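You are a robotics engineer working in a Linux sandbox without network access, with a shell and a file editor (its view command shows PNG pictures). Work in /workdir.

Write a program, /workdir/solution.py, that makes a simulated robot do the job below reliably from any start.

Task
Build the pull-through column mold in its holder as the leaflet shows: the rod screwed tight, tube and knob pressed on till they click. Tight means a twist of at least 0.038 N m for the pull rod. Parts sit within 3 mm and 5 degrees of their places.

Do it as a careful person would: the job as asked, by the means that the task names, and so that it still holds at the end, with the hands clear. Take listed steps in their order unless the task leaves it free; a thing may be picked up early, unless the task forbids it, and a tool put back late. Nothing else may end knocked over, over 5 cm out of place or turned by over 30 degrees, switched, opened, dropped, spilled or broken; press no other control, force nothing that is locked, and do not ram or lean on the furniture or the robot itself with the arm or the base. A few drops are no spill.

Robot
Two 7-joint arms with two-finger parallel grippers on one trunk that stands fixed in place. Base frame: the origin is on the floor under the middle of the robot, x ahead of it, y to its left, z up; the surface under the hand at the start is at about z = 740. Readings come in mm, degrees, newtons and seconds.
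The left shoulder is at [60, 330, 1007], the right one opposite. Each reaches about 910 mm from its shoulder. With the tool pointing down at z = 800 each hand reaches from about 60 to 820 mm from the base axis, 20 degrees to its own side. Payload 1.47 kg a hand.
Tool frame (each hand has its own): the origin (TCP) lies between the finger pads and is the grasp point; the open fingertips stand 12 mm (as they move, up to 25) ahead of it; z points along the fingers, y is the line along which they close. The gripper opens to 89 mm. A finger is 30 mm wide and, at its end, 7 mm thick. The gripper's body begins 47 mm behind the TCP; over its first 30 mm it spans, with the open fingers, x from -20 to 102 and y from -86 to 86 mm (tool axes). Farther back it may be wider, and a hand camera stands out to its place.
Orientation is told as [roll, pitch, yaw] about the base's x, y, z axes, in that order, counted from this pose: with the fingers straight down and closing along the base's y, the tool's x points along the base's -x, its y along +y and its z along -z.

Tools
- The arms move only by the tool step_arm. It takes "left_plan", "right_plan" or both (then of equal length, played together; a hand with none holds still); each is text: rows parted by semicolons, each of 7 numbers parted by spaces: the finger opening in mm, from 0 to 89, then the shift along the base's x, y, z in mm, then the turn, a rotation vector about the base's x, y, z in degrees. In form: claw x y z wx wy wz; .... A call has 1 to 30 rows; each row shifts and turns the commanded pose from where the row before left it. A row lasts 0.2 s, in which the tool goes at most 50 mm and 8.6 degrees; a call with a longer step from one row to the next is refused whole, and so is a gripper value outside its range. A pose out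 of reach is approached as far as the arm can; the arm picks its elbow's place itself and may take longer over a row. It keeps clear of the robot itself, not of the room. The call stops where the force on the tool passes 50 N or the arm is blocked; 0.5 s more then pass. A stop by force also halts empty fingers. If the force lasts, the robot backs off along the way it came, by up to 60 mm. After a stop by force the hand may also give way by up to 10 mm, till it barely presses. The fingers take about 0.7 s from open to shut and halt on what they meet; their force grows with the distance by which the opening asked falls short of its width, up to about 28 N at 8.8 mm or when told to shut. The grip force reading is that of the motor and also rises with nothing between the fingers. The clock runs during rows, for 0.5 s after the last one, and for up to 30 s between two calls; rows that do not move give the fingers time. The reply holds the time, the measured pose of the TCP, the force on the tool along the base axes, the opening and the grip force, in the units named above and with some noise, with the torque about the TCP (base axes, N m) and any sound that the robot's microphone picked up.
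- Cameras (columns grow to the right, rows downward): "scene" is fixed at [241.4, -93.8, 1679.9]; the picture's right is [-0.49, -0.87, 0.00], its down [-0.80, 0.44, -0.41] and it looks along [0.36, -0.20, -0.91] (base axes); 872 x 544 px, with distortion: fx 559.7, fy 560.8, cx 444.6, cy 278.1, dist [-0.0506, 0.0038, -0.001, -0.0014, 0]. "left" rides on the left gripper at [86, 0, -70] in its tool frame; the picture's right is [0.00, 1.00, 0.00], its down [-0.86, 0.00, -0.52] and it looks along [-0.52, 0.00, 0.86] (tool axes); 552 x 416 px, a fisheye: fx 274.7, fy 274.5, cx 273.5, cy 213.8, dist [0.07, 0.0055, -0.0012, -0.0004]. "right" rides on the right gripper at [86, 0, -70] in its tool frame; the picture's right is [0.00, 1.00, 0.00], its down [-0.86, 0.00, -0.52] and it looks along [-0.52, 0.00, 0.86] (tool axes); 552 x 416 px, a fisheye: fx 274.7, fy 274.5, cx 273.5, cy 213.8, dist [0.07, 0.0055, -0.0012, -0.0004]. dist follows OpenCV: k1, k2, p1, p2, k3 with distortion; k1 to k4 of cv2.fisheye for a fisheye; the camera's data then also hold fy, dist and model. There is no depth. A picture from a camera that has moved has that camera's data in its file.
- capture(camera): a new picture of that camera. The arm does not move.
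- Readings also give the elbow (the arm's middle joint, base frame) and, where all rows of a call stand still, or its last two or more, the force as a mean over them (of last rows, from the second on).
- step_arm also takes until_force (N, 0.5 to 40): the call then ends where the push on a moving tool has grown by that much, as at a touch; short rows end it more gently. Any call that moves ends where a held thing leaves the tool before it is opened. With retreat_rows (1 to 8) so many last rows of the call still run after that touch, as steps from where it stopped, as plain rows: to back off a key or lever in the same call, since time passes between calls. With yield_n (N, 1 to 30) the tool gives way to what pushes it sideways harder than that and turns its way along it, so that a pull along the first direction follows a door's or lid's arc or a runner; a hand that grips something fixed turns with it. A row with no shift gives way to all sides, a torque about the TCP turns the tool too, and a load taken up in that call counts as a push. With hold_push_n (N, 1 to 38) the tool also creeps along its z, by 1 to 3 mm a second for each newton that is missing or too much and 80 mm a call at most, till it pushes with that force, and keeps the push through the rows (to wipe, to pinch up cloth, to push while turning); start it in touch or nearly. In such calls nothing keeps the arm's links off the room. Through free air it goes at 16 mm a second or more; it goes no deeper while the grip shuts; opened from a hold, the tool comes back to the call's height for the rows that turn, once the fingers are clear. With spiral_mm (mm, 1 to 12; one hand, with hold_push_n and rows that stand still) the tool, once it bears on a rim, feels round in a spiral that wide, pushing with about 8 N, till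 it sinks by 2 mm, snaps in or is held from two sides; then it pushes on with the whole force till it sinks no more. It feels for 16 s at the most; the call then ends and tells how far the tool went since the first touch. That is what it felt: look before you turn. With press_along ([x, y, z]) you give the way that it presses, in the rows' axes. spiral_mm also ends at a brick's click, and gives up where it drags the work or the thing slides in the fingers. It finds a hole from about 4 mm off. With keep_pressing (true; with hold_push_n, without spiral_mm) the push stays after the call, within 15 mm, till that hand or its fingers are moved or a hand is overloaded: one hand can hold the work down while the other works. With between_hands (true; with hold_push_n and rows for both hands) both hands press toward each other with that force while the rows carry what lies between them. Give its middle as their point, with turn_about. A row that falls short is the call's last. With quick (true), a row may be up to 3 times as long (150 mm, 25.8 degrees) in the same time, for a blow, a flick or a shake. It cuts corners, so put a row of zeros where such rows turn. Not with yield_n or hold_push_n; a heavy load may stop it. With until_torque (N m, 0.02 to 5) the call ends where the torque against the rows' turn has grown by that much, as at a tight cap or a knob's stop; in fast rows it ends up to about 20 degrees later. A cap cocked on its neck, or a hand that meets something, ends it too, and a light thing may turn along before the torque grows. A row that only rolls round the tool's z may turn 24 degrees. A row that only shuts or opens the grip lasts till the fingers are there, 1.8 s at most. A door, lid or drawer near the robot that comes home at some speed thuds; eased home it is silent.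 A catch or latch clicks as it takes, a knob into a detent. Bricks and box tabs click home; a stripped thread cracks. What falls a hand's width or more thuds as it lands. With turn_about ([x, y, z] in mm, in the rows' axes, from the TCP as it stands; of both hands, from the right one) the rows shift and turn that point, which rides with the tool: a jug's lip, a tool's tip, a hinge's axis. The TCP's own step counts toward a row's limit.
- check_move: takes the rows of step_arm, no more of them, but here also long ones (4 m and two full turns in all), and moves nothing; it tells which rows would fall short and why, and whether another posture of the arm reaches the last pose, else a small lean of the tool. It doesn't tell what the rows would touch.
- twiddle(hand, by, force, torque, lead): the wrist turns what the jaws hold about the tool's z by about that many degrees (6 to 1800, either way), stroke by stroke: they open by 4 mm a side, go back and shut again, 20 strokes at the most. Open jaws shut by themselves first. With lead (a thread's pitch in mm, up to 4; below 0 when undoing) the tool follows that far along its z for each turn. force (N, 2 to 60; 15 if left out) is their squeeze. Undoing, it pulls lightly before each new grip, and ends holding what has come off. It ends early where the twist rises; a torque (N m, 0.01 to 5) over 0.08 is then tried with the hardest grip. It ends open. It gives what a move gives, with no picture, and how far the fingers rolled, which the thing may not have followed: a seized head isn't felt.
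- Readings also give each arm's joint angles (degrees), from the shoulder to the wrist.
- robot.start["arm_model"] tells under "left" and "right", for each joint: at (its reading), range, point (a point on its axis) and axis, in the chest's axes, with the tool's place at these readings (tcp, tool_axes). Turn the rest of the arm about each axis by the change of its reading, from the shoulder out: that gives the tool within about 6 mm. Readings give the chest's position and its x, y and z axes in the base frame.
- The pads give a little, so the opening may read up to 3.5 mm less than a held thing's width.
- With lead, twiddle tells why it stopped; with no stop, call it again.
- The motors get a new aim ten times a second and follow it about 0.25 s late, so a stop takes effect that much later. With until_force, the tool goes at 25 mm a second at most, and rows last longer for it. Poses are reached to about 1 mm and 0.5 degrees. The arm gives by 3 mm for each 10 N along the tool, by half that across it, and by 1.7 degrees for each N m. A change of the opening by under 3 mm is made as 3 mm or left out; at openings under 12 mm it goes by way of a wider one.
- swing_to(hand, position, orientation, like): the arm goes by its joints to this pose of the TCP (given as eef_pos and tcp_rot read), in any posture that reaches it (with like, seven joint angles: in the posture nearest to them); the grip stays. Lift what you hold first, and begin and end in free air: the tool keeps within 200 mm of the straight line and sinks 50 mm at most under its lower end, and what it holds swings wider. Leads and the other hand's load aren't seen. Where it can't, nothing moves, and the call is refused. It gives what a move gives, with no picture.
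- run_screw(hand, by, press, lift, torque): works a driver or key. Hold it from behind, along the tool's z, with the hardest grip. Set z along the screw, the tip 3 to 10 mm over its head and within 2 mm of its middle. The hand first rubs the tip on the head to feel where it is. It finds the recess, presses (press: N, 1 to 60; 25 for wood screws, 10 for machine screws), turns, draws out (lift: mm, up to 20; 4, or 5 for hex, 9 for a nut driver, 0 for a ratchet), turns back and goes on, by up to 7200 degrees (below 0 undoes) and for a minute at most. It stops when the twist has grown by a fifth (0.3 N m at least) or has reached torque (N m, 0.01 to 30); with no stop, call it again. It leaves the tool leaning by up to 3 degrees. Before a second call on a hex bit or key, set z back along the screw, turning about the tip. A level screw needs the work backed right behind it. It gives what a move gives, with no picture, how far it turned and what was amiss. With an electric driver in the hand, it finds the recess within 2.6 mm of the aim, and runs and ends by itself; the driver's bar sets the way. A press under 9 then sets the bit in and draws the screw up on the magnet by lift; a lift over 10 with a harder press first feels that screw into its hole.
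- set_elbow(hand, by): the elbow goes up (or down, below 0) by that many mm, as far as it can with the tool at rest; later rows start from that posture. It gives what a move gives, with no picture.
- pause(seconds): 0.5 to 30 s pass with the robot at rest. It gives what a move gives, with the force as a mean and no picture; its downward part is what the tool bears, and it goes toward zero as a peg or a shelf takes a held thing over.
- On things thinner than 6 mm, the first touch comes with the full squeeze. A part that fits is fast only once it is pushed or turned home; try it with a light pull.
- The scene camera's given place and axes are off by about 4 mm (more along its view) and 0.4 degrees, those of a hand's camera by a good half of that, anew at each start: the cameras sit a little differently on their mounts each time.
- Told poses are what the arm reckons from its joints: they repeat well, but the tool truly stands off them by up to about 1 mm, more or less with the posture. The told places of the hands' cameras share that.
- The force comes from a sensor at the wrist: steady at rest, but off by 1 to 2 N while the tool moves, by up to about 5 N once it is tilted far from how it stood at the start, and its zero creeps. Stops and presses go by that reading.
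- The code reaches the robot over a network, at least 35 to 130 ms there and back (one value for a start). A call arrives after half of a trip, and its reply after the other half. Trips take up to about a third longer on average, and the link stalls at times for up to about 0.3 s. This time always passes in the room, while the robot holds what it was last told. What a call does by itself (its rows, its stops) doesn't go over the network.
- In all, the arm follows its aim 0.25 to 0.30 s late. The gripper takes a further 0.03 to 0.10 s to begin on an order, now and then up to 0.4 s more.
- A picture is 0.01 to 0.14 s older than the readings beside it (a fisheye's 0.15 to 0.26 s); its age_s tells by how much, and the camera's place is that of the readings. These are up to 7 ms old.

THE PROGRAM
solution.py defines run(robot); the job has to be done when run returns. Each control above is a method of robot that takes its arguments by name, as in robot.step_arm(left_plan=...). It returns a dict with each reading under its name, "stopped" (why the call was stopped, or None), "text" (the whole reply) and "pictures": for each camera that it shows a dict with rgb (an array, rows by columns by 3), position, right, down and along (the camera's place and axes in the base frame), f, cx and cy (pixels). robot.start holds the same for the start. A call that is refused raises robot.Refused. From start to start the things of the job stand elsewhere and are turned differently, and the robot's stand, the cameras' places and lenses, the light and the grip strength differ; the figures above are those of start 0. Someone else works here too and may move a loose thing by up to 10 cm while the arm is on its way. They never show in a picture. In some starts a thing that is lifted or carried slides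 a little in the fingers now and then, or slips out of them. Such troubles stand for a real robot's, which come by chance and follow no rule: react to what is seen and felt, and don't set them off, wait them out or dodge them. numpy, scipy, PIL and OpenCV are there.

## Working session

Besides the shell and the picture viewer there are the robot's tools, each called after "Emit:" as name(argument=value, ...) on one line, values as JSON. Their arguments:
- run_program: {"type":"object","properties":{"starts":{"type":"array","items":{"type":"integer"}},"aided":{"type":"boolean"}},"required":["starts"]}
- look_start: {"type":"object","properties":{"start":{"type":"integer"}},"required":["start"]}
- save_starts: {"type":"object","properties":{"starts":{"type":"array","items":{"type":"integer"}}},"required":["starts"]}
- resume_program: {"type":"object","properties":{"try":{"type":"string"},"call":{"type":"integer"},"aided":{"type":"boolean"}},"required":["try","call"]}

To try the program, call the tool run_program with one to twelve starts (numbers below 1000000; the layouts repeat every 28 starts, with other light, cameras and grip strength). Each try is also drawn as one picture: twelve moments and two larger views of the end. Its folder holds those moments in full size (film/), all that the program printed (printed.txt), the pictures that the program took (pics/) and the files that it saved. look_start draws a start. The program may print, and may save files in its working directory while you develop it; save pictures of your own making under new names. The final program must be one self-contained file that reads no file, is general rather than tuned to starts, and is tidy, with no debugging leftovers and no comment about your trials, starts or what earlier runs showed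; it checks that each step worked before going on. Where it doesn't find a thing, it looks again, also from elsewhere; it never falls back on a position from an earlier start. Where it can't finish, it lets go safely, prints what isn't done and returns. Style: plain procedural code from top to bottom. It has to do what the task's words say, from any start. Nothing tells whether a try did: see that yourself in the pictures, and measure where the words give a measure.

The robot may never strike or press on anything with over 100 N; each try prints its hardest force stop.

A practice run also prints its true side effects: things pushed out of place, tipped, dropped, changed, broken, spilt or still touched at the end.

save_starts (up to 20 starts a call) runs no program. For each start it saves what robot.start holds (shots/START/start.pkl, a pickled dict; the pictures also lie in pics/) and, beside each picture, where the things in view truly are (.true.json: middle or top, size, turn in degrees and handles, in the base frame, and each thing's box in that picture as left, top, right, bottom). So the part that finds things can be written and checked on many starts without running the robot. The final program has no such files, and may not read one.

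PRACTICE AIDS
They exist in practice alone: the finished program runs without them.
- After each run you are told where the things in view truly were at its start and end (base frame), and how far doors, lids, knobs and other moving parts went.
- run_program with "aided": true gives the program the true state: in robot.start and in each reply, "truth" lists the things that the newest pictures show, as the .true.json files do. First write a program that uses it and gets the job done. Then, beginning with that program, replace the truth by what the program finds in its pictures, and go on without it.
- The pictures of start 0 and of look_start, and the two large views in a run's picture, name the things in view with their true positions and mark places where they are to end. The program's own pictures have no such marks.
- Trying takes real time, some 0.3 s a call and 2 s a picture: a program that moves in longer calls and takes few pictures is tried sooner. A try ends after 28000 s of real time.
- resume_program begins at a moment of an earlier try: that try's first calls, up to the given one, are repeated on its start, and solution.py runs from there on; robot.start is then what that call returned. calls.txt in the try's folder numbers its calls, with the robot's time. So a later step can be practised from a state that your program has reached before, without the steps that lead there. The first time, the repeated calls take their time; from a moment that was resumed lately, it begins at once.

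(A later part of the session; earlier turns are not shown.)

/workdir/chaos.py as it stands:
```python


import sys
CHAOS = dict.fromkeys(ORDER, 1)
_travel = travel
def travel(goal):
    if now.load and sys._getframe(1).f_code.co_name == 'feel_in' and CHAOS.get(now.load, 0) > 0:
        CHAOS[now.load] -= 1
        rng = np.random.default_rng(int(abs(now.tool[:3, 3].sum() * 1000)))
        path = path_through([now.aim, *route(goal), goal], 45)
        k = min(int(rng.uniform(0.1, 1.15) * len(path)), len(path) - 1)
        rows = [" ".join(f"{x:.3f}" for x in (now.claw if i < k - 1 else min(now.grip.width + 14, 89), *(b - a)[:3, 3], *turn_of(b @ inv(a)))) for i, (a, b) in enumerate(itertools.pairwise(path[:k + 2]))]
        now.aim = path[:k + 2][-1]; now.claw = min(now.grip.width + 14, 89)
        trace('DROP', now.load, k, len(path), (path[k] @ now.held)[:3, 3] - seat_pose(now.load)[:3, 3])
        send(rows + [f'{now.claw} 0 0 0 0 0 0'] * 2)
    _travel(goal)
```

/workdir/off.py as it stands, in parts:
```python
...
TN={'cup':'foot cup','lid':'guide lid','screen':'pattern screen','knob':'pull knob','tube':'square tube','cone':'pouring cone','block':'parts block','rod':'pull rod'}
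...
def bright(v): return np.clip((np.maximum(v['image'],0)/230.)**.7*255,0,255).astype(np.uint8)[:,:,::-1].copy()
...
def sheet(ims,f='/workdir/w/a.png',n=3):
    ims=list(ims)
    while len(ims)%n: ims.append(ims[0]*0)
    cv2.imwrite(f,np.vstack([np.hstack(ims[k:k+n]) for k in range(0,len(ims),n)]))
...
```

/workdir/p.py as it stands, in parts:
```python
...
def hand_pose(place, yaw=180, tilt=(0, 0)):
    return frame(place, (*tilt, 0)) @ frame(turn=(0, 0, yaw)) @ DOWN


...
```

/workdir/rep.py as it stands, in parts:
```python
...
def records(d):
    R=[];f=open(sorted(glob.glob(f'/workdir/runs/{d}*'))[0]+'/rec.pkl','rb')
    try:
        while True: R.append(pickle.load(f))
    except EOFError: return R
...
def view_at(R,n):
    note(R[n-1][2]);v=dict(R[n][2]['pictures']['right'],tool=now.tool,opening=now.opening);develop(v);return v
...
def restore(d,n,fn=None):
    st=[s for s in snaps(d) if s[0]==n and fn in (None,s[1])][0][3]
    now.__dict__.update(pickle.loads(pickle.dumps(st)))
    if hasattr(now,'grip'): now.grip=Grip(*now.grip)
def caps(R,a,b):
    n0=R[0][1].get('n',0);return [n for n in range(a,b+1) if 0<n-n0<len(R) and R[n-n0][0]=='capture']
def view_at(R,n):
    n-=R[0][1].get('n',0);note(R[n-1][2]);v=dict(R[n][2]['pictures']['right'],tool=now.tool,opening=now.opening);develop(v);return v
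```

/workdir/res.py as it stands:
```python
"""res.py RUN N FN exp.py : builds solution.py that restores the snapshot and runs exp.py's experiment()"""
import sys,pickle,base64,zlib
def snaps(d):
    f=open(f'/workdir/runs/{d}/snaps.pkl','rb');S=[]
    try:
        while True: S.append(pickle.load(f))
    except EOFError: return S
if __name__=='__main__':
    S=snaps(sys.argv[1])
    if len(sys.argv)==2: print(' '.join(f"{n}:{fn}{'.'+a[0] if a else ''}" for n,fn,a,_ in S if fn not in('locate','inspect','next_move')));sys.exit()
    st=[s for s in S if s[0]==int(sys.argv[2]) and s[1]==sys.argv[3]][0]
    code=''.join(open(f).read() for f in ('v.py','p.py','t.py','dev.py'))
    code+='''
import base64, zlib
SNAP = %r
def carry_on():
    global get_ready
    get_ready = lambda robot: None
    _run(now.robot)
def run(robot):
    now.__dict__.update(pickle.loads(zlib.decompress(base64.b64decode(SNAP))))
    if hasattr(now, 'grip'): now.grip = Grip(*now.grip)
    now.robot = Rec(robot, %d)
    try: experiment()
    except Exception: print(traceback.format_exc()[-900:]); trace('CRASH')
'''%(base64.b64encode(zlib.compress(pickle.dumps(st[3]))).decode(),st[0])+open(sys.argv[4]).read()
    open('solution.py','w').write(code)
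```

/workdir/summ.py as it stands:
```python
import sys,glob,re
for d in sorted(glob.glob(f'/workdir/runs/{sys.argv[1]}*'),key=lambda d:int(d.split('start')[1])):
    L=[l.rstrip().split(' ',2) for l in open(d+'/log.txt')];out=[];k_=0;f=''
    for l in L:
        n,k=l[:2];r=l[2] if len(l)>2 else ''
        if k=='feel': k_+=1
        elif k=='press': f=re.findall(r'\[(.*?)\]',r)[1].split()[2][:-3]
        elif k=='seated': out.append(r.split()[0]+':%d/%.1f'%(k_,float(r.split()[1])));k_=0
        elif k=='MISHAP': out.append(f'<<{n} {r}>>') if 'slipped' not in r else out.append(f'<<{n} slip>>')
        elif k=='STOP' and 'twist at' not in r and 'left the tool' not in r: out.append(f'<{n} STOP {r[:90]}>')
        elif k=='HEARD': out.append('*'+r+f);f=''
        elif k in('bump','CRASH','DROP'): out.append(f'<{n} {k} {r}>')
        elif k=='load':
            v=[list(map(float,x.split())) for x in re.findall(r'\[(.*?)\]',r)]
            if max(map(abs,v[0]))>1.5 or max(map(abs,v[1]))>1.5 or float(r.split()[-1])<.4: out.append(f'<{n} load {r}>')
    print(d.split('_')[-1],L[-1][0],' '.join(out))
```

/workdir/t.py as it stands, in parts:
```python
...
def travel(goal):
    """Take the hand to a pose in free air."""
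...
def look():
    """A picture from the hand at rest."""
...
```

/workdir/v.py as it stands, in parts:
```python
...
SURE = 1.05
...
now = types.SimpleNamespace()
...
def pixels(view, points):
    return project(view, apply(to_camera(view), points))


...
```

Emit:
run_program(starts=[0,1,2,5,6,7], aided=true)

```text
start 0: the program ran to its end; ended at 715 s after 510 calls; force stops 0; side effects: none; picture: runs/024_start0/film.png
truly, at the start (base frame, mm): foot cup middle [464.0, -240.0, 752.0], turned 70.0 degrees; pattern screen middle [739.0, -302.0, 750.0], turned 38.0 degrees; guide lid middle [616.0, -412.0, 748.0], turned 88.0 degrees; pouring cone middle [472.0, -429.0, 762.0], turned 146.0 degrees; pull rod middle [715.0, -413.0, 821.0], turned 72.0 degrees; square tube middle [669.0, -52.0, 765.0], turned -28.0 degrees; pull knob middle [706.0, -186.0, 751.0], turned 46.0 degrees; dripper middle [533.0, 60.0, 752.0], turned 90.0 degrees; bottle cap middle [593.0, 30.0, 755.0], turned 90.0 degrees; dripper middle [533.0, 120.0, 752.0], turned 90.0 degrees; bottle cap middle [658.0, 30.0, 755.0], turned 90.0 degrees; dripper middle [533.0, 180.0, 752.0], turned 90.0 degrees; bottle cap middle [723.0, 30.0, 755.0], turned 90.0 degrees; parts block middle [705.0, -443.0, 755.0], turned -108.0 degrees
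truly, at the end (base frame, mm): foot cup middle [638.0, -280.0, 762.0], turned 90.0 degrees; pattern screen middle [639.0, -279.0, 765.0], turned 0.0 degrees; guide lid middle [616.0, -412.0, 748.0], turned 88.0 degrees; pouring cone middle [472.0, -429.0, 762.0], turned 146.0 degrees; pull rod middle [761.0, -475.0, 762.0], turned 62.0 degrees; square tube middle [669.0, -52.0, 765.0], turned -28.0 degrees; pull knob middle [706.0, -186.0, 751.0], turned 46.0 degrees; parts block middle [705.0, -443.0, 755.0], turned -108.0 degrees; rosemary scent bottle middle [548.0, 395.0, 788.0], turned -87.0 degrees; column mold leaflet middle [918.0, -283.0, 873.0], turned -92.0 degrees; spearmint scent bottle middle [638.0, 415.0, 788.0], turned -86.0 degrees; dripper middle [533.0, 180.0, 752.0], turned 90.0 degrees; notched rail middle [523.0, 605.0, 750.0], turned -90.0 degrees
Mishap: the cup has slipped from the fingers.
Mishap: the screen has slipped from the fingers.
Mishap: the rod has slipped from the fingers.
Mishap: the rod is no longer where it was.
Mishap: the rod is no longer where it was.
Mishap: the rod is not to be seen.
Mishap: the rod is not to be seen.
Mishap: the rod does not go into its seat.
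Mishap: the rod is not to be seen.
Not in place: rod, tube, lid, cone, knob

start 1: the program ran to its end; ended at 483 s after 305 calls; force stops 0; side effects: none; picture: runs/024_start1/film.png
truly, at the start (base frame, mm): foot cup middle [592.0, -152.0, 752.0], turned -55.0 degrees; pattern screen middle [441.0, -313.0, 750.0], turned -174.0 degrees; guide lid middle [472.0, -178.0, 748.0], turned -34.0 degrees; pouring cone middle [598.0, -538.0, 757.0], turned 33.0 degrees; pull rod middle [562.0, -404.0, 821.0], turned 91.0 degrees; square tube middle [354.0, -157.0, 765.0], turned 95.0 degrees; pull knob middle [618.0, -590.0, 751.0], turned 30.0 degrees; bottle cap middle [543.0, 30.0, 755.0], turned 90.0 degrees; bottle cap middle [608.0, 30.0, 755.0], turned 90.0 degrees; dripper middle [483.0, 60.0, 752.0], turned 90.0 degrees; bottle cap middle [673.0, 30.0, 755.0], turned 90.0 degrees; dripper middle [483.0, 120.0, 752.0], turned 90.0 degrees; dripper middle [483.0, 180.0, 752.0], turned 90.0 degrees; parts block middle [563.0, -436.0, 755.0], turned -89.0 degrees; scent bottle leaflet middle [882.0, 220.0, 873.0], turned -90.0 degrees
truly, at the end (base frame, mm): foot cup middle [588.0, -279.0, 762.0], turned -90.0 degrees; pattern screen middle [588.0, -279.0, 765.0], turned -180.0 degrees; guide lid middle [472.0, -178.0, 748.0], turned -34.0 degrees; pouring cone middle [598.0, -538.0, 757.0], turned 33.0 degrees; pull rod middle [564.0, -407.0, 821.0], turned 106.0 degrees; square tube middle [354.0, -157.0, 765.0], turned 95.0 degrees; pull knob middle [618.0, -590.0, 751.0], turned 30.0 degrees; column mold leaflet middle [822.0, -396.0, 873.0], turned -84.0 degrees; parts block middle [563.0, -436.0, 755.0], turned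 -89.0 degrees; rosemary scent bottle middle [498.0, 395.0, 788.0], turned -87.0 degrees; spearmint scent bottle middle [588.0, 415.0, 788.0], turned -86.0 degrees; dripper middle [483.0, 180.0, 752.0], turned 90.0 degrees; notched rail middle [473.0, 605.0, 750.0], turned -90.0 degrees; eucalyptus scent bottle middle [683.0, 385.0, 788.0], turned -96.0 degrees; notched rail middle [525.0, 605.0, 750.0], turned -90.0 degrees; dripper middle [483.0, 120.0, 752.0], turned 90.0 degrees
Mishap: the cup has slipped from the fingers.
Mishap: the screen has slipped from the fingers.
Mishap: the fingers did not close on the screen.
Mishap: the rod has slipped from the fingers.
Mishap: the rod is not to be seen.
Mishap: the rod is not to be seen.
Mishap: the rod is not to be seen.
Mishap: the rod is not to be seen.
Mishap: the rod is not to be seen.
Mishap: the rod is not to be seen.
Not in place: rod, tube, lid, cone, knob

start 2: the program ran to its end; ended at 257 s after 150 calls; force stops 0; side effects: none; picture: runs/024_start2/film.png
truly, at the start (base frame, mm): foot cup middle [556.0, -433.0, 752.0], turned 57.0 degrees; pattern screen middle [774.0, -230.0, 750.0], turned -15.0 degrees; guide lid middle [485.0, -186.0, 748.0], turned -128.0 degrees; pouring cone middle [758.0, -521.0, 762.0], turned 165.0 degrees; pull rod middle [646.0, -409.0, 821.0], turned 103.0 degrees; square tube middle [529.0, -306.0, 765.0], turned 63.0 degrees; pull knob middle [543.0, -549.0, 751.0], turned -177.0 degrees; dripper middle [533.0, 60.0, 752.0], turned 90.0 degrees; bottle cap middle [593.0, 30.0, 755.0], turned 90.0 degrees; dripper middle [533.0, 120.0, 752.0], turned 90.0 degrees; bottle cap middle [658.0, 30.0, 755.0], turned 90.0 degrees; dripper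 middle [533.0, 180.0, 752.0], turned 90.0 degrees; parts block middle [654.0, -440.0, 755.0], turned -77.0 degrees; bottle cap middle [723.0, 30.0, 755.0], turned 90.0 degrees
truly, at the end (base frame, mm): foot cup middle [599.0, -341.0, 766.0], turned 90.0 degrees; pattern screen middle [774.0, -230.0, 750.0], turned -15.0 degrees; guide lid middle [485.0, -186.0, 748.0], turned -128.0 degrees; pouring cone middle [758.0, -521.0, 762.0], turned 165.0 degrees; pull rod middle [646.0, -409.0, 821.0], turned 103.0 degrees; square tube middle [529.0, -306.0, 765.0], turned 63.0 degrees; pull knob middle [543.0, -549.0, 751.0], turned -177.0 degrees; parts block middle [654.0, -440.0, 755.0], turned -77.0 degrees; rosemary scent bottle middle [548.0, 395.0, 788.0], turned -87.0 degrees; spearmint scent bottle middle [638.0, 415.0, 788.0], turned -86.0 degrees; column mold leaflet middle [927.0, -285.0, 873.0], turned -90.0 degrees; dripper middle [533.0, 180.0, 752.0], turned 90.0 degrees; notched rail middle [523.0, 605.0, 750.0], turned -90.0 degrees
Mishap: the cup has slipped from the fingers.
Mishap: the cup is not to be seen.
Mishap: the cup is not to be seen.
Mishap: the cup is not to be seen.
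Mishap: the cup is not to be seen.
Mishap: the cup is not to be seen.
Mishap: the cup is not to be seen.
Not in place: cup, screen, rod, tube, lid, cone, knob

start 5: the program ran to its end; ended at 459 s after 290 calls; force stops 0; side effects: none; picture: runs/024_start5/film.png
truly, at the start (base frame, mm): foot cup middle [436.0, -177.0, 752.0], turned 53.0 degrees; pattern screen middle [676.0, -215.0, 750.0], turned -73.0 degrees; guide lid middle [532.0, -121.0, 748.0], turned -26.0 degrees; pouring cone middle [696.0, -411.0, 762.0], turned 36.0 degrees; pull rod middle [620.0, -412.0, 821.0], turned 90.0 degrees; square tube middle [678.0, -71.0, 765.0], turned 148.0 degrees; pull knob middle [487.0, -308.0, 751.0], turned -175.0 degrees; bottle cap middle [543.0, 30.0, 755.0], turned 90.0 degrees; dripper middle [483.0, 60.0, 752.0], turned 90.0 degrees; dripper middle [483.0, 120.0, 752.0], turned 90.0 degrees; bottle cap middle [608.0, 30.0, 755.0], turned 90.0 degrees; dripper middle [483.0, 180.0, 752.0], turned 90.0 degrees; parts block middle [620.0, -444.0, 755.0], turned -90.0 degrees; bottle cap middle [673.0, 30.0, 755.0], turned 90.0 degrees
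truly, at the end (base frame, mm): foot cup middle [588.0, -280.0, 762.0], turned 90.0 degrees; pattern screen middle [588.0, -280.0, 765.0], turned 0.0 degrees; guide lid middle [532.0, -121.0, 748.0], turned -26.0 degrees; pouring cone middle [696.0, -411.0, 762.0], turned 36.0 degrees; pull rod middle [599.0, -294.0, 779.0], turned 7.0 degrees; square tube middle [678.0, -71.0, 765.0], turned 148.0 degrees; pull knob middle [487.0, -308.0, 751.0], turned -175.0 degrees; parts block middle [620.0, -444.0, 755.0], turned -90.0 degrees; rosemary scent bottle middle [498.0, 395.0, 788.0], turned -87.0 degrees; spearmint scent bottle middle [588.0, 415.0, 788.0], turned -86.0 degrees; column mold leaflet middle [882.0, -280.0, 873.0], turned -90.0 degrees; dripper middle [483.0, 180.0, 752.0], turned 90.0 degrees; notched rail middle [473.0, 605.0, 750.0], turned -90.0 degrees; eucalyptus scent bottle middle [683.0, 385.0, 788.0], turned -96.0 degrees; notched rail middle [525.0, 605.0, 750.0], turned -90.0 degrees; dripper middle [483.0, 120.0, 752.0], turned 90.0 degrees
Mishap: the cup has slipped from the fingers.
Mishap: the screen has slipped from the fingers.
Mishap: the rod has slipped from the fingers.
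Mishap: the rod is not to be seen.
Mishap: the rod is not to be seen.
Mishap: the rod is not to be seen.
Mishap: the rod is not to be seen.
Mishap: the rod is not to be seen.
Mishap: the rod is not to be seen.
Not in place: rod, tube, lid, cone, knob

start 6: the program ran to its end; ended at 253 s after 151 calls; force stops 0; side effects: none; picture: runs/024_start6/film.png
truly, at the start (base frame, mm): foot cup middle [671.0, -443.0, 752.0], turned -120.0 degrees; pattern screen middle [428.0, -332.0, 750.0], turned -29.0 degrees; guide lid middle [594.0, -90.0, 748.0], turned -45.0 degrees; pouring cone middle [506.0, -295.0, 762.0], turned 34.0 degrees; pull rod middle [567.0, -441.0, 821.0], turned 87.0 degrees; square tube middle [404.0, -163.0, 765.0], turned 175.0 degrees; pull knob middle [548.0, -182.0, 751.0], turned -41.0 degrees; dripper middle [483.0, 60.0, 752.0], turned 90.0 degrees; bottle cap middle [543.0, 30.0, 755.0], turned 90.0 degrees; parts block middle [566.0, -473.0, 755.0], turned -93.0 degrees; dripper middle [483.0, 120.0, 752.0], turned 90.0 degrees; bottle cap middle [608.0, 30.0, 755.0], turned 90.0 degrees; dripper middle [483.0, 180.0, 752.0], turned 90.0 degrees; bottle cap middle [673.0, 30.0, 755.0], turned 90.0 degrees
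truly, at the end (base frame, mm): foot cup middle [613.0, -345.0, 765.0], turned -93.0 degrees; pattern screen middle [428.0, -332.0, 750.0], turned -29.0 degrees; guide lid middle [594.0, -90.0, 748.0], turned -45.0 degrees; pouring cone middle [506.0, -295.0, 762.0], turned 34.0 degrees; pull rod middle [567.0, -441.0, 821.0], turned 87.0 degrees; square tube middle [404.0, -163.0, 765.0], turned 175.0 degrees; pull knob middle [548.0, -182.0, 751.0], turned -41.0 degrees; parts block middle [566.0, -473.0, 755.0], turned -93.0 degrees; rosemary scent bottle middle [498.0, 395.0, 788.0], turned -87.0 degrees; column mold leaflet middle [871.0, -292.0, 873.0], turned -88.0 degrees; spearmint scent bottle middle [588.0, 415.0, 788.0], turned -86.0 degrees; dripper middle [483.0, 180.0, 752.0], turned 90.0 degrees; notched rail middle [473.0, 605.0, 750.0], turned -90.0 degrees; eucalyptus scent bottle middle [683.0, 385.0, 788.0], turned -96.0 degrees; notched rail middle [525.0, 605.0, 750.0], turned -90.0 degrees; dripper middle [483.0, 120.0, 752.0], turned 90.0 degrees
Mishap: the cup has slipped from the fingers.
Mishap: the cup is not to be seen.
Mishap: the cup is not to be seen.
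Mishap: the cup is not to be seen.
Mishap: the cup is not to be seen.
Mishap: the cup is not to be seen.
Mishap: the cup is not to be seen.
Not in place: cup, screen, rod, tube, lid, cone, knob

start 7: the program ran to its end; ended at 433 s after 280 calls; force stops 0; side effects: none; picture: runs/024_start7/film.png
truly, at the start (base frame, mm): foot cup middle [518.0, -194.0, 752.0], turned 170.0 degrees; pattern screen middle [550.0, -80.0, 750.0], turned 1.0 degrees; guide lid middle [435.0, -532.0, 748.0], turned 171.0 degrees; pouring cone middle [414.0, -349.0, 762.0], turned 46.0 degrees; pull rod middle [652.0, -501.0, 821.0], turned 67.0 degrees; square tube middle [697.0, -297.0, 765.0], turned -38.0 degrees; pull knob middle [620.0, -435.0, 751.0], turned 88.0 degrees; dripper middle [483.0, 10.0, 752.0], turned 90.0 degrees; bottle cap middle [543.0, -20.0, 755.0], turned 90.0 degrees; dripper middle [483.0, 70.0, 752.0], turned 90.0 degrees; dripper middle [483.0, 130.0, 752.0], turned 90.0 degrees; bottle cap middle [608.0, -20.0, 755.0], turned 90.0 degrees; bottle cap middle [673.0, -20.0, 755.0], turned 90.0 degrees; parts block middle [640.0, -531.0, 755.0], turned -113.0 degrees
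truly, at the end (base frame, mm): foot cup middle [588.0, -330.0, 762.0], turned -180.0 degrees; pattern screen middle [588.0, -330.0, 765.0], turned 0.0 degrees; guide lid middle [435.0, -532.0, 748.0], turned 171.0 degrees; pouring cone middle [414.0, -349.0, 762.0], turned 46.0 degrees; pull rod middle [585.0, -298.0, 778.0], turned -127.0 degrees; square tube middle [697.0, -297.0, 765.0], turned -38.0 degrees; pull knob middle [620.0, -435.0, 751.0], turned 88.0 degrees; parts block middle [639.0, -530.0, 755.0], turned -113.0 degrees; rosemary scent bottle middle [498.0, 345.0, 788.0], turned -87.0 degrees; column mold leaflet middle [876.0, -320.0, 873.0], turned -89.0 degrees; spearmint scent bottle middle [588.0, 365.0, 788.0], turned -86.0 degrees; notched rail middle [473.0, 555.0, 750.0], turned -90.0 degrees; notched rail middle [525.0, 555.0, 750.0], turned -90.0 degrees; dripper middle [483.0, 130.0, 752.0], turned 90.0 degrees; eucalyptus scent bottle middle [683.0, 335.0, 788.0], turned -96.0 degrees
Mishap: the cup has slipped from the fingers.
Mishap: the cup is no longer where it was.
Mishap: the screen has slipped from the fingers.
Mishap: the rod has slipped from the fingers.
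Mishap: the rod is not to be seen.
Mishap: the rod is not to be seen.
Mishap: the rod is not to be seen.
Mishap: the rod is not to be seen.
Mishap: the rod is not to be seen.
Mishap: the rod is not to be seen.
Not in place: rod, tube, lid, cone, knob
```

```bash
cd /workdir; python - <<'EOF'
s=open('rep.py').read()
s=s.replace("sorted(glob.glob(f'/workdir/runs/{d}*'))[0]","f'/workdir/runs/{d}'")
s+='''
def truth_at(R,n):
    n-=R[0][1].get('n',0);T={}
    for k in range(max(n-18,0),n+1):
        t=R[k][2].get('truth')
        for x in (t['things'] if isinstance(t,dict) else t or []): T[x['name']]=x
    return T
def stock(d,n,R=None):
    R=R or records(d);restore(d,n,'take_stock');C=caps(R,1,n);C=C if len(C)==9 else C[-6:]
    return [view_at(R,c) for c in C],truth_at(R,n)
def crop(v,p,half=60,size=400):
    c=pixels(v,np.array(p,float));z=size/2/half
    return cv2.warpAffine(bright(v),np.array([[z,0,size/2-z*c[0]],[0,z,size/2-z*c[1]]]),(size,size),flags=cv2.INTER_CUBIC)
'''
open('rep.py','w').write(s)
EOF
python summ.py 024 | cut -c1-420; cat > m10.py <<'EOF'
from rep import *
ims=[]
for d,name in (('024_start0','rod'),('024_start1','rod'),('024_start5','rod'),('024_start7','rod'),('024_start2','cup'),('024_start6','cup')):
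    n=[s[0] for s in snaps(d) if s[1]=='take_stock'][-3];V,T=stock(d,n);t=T[TN[name]];print(d,n,{k:t[k] for k in t if k not in('name','box')})
    V.sort(key=lambda v:norm(pixels(v,np.array(t['centre']))-(276,170)))
    ims+=[crop(v,t['centre'],85,330) for v in V[:2]]
sheet(ims,n=4)
EOF
python m10.py
```

```text
start0 509 <38 DROP cup 6 7 [-0.00 -0.00 35.00]> <<39 slip>> cup:1/1.1 <91 DROP screen 4 11 [63.47 -13.29 45.19]> <<92 slip>> <127 load screen [-0.16 0.02 -0.07] [0.01 -0.00 -0.01] 0.39> screen:1/0.6 <144 DROP rod 0 7 [75.41 -133.21 17.70]> <<145 slip>> <<167 the rod is no longer where it was>> <<189 the rod is no longer where it was>> <<207 the rod is not to be seen>> <<225 the rod is not to be seen>> <<481 the rod 
start1 304 <38 DROP cup 7 9 [-0.00 0.00 35.00]> <<39 slip>> cup:5/-1.4 <99 DROP screen 5 7 [0.00 -0.00 45.06]> <<100 slip>> <<128 the fingers did not close on the screen>> screen:8/-0.4 <194 DROP rod 2 6 [-17.67 -83.21 29.06]> <<195 slip>> <<214 the rod is not to be seen>> <<232 the rod is not to be seen>> <<250 the rod is not to be seen>> <<268 the rod is not to be seen>> <<286 the rod is not to be seen>> <<304 the 
start2 149 <39 DROP cup 5 8 [-16.49 -30.66 65.00]> <<40 slip>> <<59 the cup is not to be seen>> <<77 the cup is not to be seen>> <<95 the cup is not to be seen>> <<113 the cup is not to be seen>> <<131 the cup is not to be seen>> <<149 the cup is not to be seen>>
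start5 289 <38 DROP cup 5 9 [-50.74 34.35 35.00]> <<39 slip>> cup:1/-1.3 <91 DROP screen 3 6 [29.23 21.95 45.14]> <<92 slip>> <122 load screen [-0.14 0.16 1.30] [-0.20 2.39 0.16] 0.71> screen:1/-0.2 <179 DROP rod 4 7 [7.61 -32.88 29.14]> <<180 slip>> <<199 the rod is not to be seen>> <<217 the rod is not to be seen>> <<235 the rod is not to be seen>> <<253 the rod is not to be seen>> <<271 the rod is not to be seen>>
start6 150 <39 DROP cup 5 8 [16.61 -32.55 35.00]> <<40 slip>> <<59 the cup is not to be seen>> <<77 the cup is not to be seen>> <<95 the cup is not to be seen>> <<114 the cup is not to be seen>> <<132 the cup is not to be seen>> <<150 the cup is not to be seen>>
start7 279 <38 DROP cup 6 7 [0.00 -0.00 35.00]> <<39 slip>> <<61 the cup is no longer where it was>> <90 load cup [0.29 0.58 2.45] [-0.48 0.10 0.31] 0.56> cup:3/-1.6 <116 DROP screen 5 9 [-12.95 83.39 45.19]> <<117 slip>> screen:1/-0.0 <169 DROP rod 6 8 [0.00 0.00 29.19]> <<170 slip>> <<189 the rod is not to be seen>> <<207 the rod is not to be seen>> <<225 the rod is not to be seen>> <<243 the rod is not to be seen>
024_start0 225 {'centre': [715.0, -410.0, 821.0], 'size': [8.0, 8.0, 155.0], 'yaw': 87.0, 'tilt': 4, 'foot_top_z': [744.0, 899.0]}
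024_start1 268 {'centre': [564.0, -407.0, 821.0], 'size': [8.0, 8.0, 155.0], 'yaw': 106.0, 'tilt': 4, 'foot_top_z': [744.0, 899.0]}
024_start5 253 {'centre': [599.0, -294.0, 779.0], 'size': [8.0, 8.0, 155.0], 'yaw': 7.0, 'tilt': 90, 'foot_top_z': [774.0, 784.0]}
024_start7 243 {'centre': [585.0, -298.0, 778.0], 'size': [8.0, 8.0, 155.0], 'yaw': -127.0, 'tilt': 117, 'foot_top_z': [737.0, 818.0]}
024_start2 113 {'centre': [599.0, -341.0, 766.0], 'size': [58.0, 58.0, 25.0], 'yaw': 90.0, 'tilt': 35, 'foot_top_z': [739.0, 793.0]}
024_start6 114 {'centre': [613.0, -345.0, 765.0], 'size': [58.0, 58.0, 25.0], 'yaw': -93.0, 'tilt': 29, 'foot_top_z': [739.0, 791.0]}
```

View /workdir/w/a.png

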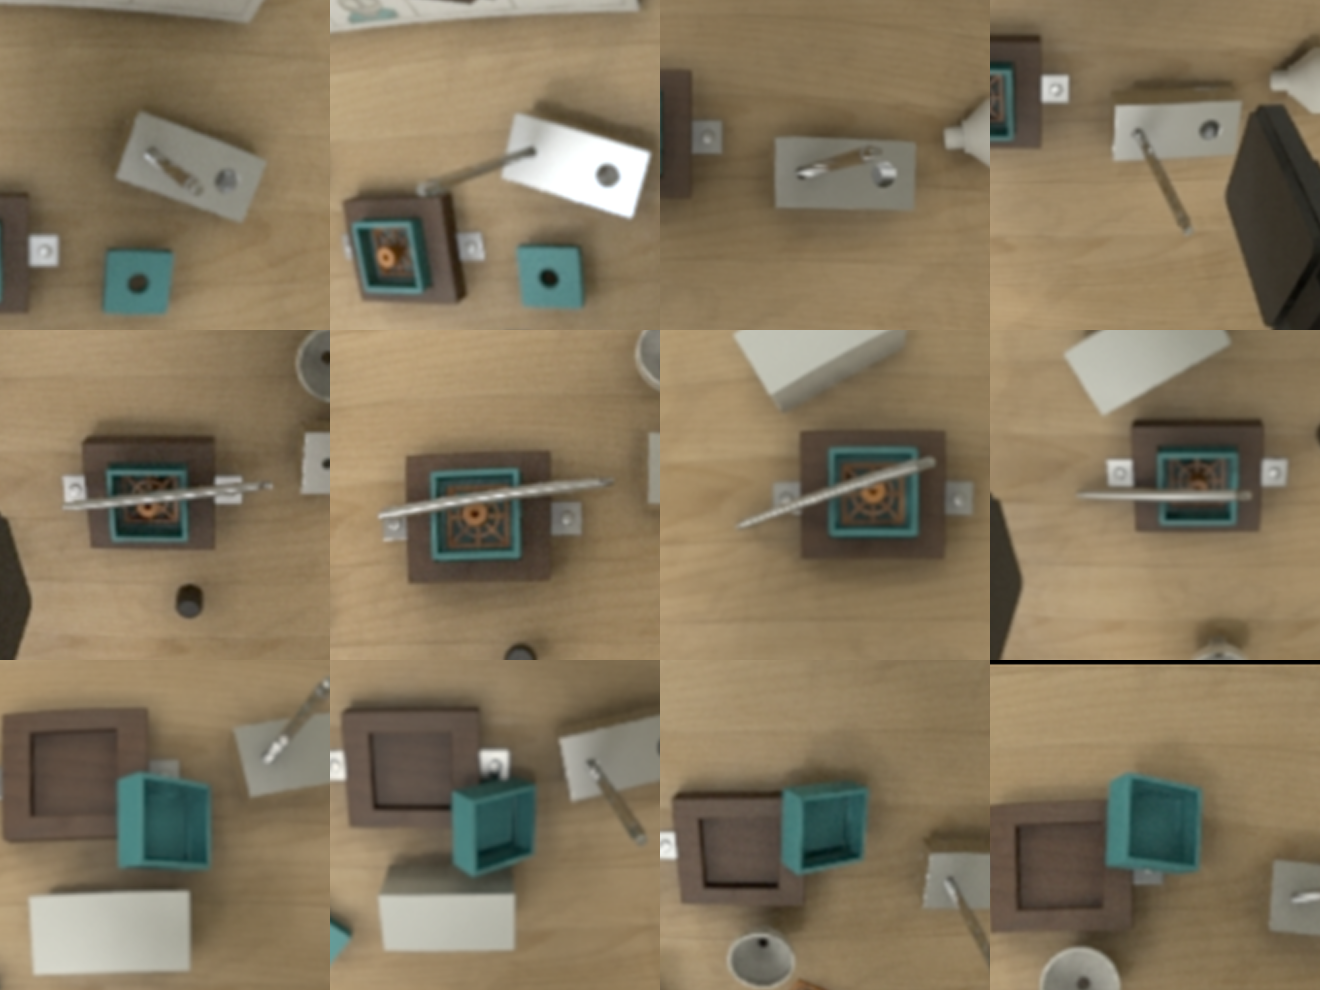

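```bash
cd /workdir
cat > x1.py <<'EOF'
def experiment():
    now.load = None
    for y in (-370, -294, -220):
        travel(hand_pose((570, y, 815))); look()
    for y in (-370, -220):
        travel(hand_pose((599, y + (35 if y < -300 else -35), 815), 90 if y < -300 else 270)); look()
EOF
python res.py 024_start5 199 take_stock x1.py
```

```text
(no output)
```

Emit:
resume_program(try="024_start5", call=199, aided=true)

```text
start 5: the program ran to its end; ended at 345 s after 15 calls; force stops 0; side effects: none; picture: runs/025_start5/film.png
truly, at the start (base frame, mm): foot cup middle [436.0, -177.0, 752.0], turned 53.0 degrees; pattern screen middle [676.0, -215.0, 750.0], turned -73.0 degrees; guide lid middle [532.0, -121.0, 748.0], turned -26.0 degrees; pouring cone middle [696.0, -411.0, 762.0], turned 36.0 degrees; pull rod middle [620.0, -412.0, 821.0], turned 90.0 degrees; square tube middle [678.0, -71.0, 765.0], turned 148.0 degrees; pull knob middle [487.0, -308.0, 751.0], turned -175.0 degrees; bottle cap middle [543.0, 30.0, 755.0], turned 90.0 degrees; dripper middle [483.0, 60.0, 752.0], turned 90.0 degrees; dripper middle [483.0, 120.0, 752.0], turned 90.0 degrees; bottle cap middle [608.0, 30.0, 755.0], turned 90.0 degrees; dripper middle [483.0, 180.0, 752.0], turned 90.0 degrees; parts block middle [620.0, -444.0, 755.0], turned -90.0 degrees; bottle cap middle [673.0, 30.0, 755.0], turned 90.0 degrees
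truly, at the end (base frame, mm): foot cup middle [588.0, -280.0, 762.0], turned 90.0 degrees; pattern screen middle [588.0, -280.0, 765.0], turned 0.0 degrees; guide lid middle [532.0, -121.0, 748.0], turned -26.0 degrees; pouring cone middle [696.0, -411.0, 762.0], turned 36.0 degrees; pull rod middle [599.0, -294.0, 779.0], turned 7.0 degrees; square tube middle [678.0, -71.0, 765.0], turned 148.0 degrees; pull knob middle [487.0, -308.0, 751.0], turned -175.0 degrees; parts block middle [620.0, -444.0, 755.0], turned -90.0 degrees; column mold leaflet middle [882.0, -280.0, 873.0], turned -90.0 degrees; bottle cap middle [608.0, 30.0, 755.0], turned 90.0 degrees; bottle cap middle [543.0, 30.0, 755.0], turned 90.0 degrees; bottle cap middle [673.0, 30.0, 755.0], turned 90.0 degrees; dripper middle [483.0, 60.0, 752.0], turned 90.0 degrees; rosemary scent bottle middle [498.0, 395.0, 788.0], turned -87.0 degrees; spearmint scent bottle middle [588.0, 415.0, 788.0], turned -86.0 degrees; dripper middle [483.0, 120.0, 752.0], turned 90.0 degrees
```

```bash
cd /workdir; cat > m11.py <<'EOF'
from rep import *
d='025_start5';R=records(d);restore('024_start5',199,'take_stock');V=[view_at(R,c) for c in caps(R,199,220)]
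t=truth_at(R,214)['pull rod'];print(t)
c=np.array(t['centre']);u=np.array([-np.sin(np.radians(7)),np.cos(np.radians(7)),0])
ims=[crop(V[0],c-66*u,60),crop(V[3],c-66*u,60),crop(V[2],c+66*u,60),crop(V[4],c+66*u,60)]+[cv2.resize(bright(v),(400,302)) for v in (V[0],V[3],V[2],V[4])]
cv2.imwrite('w/a.png',np.vstack([np.hstack(ims[:4]),np.hstack(ims[4:])]))
EOF
python m11.py
```

```text
{'name': 'pull rod', 'centre': [599.0, -294.0, 779.0], 'size': [8.0, 8.0, 155.0], 'yaw': 7.0, 'tilt': 90, 'foot_top_z': [774.0, 784.0]}
```

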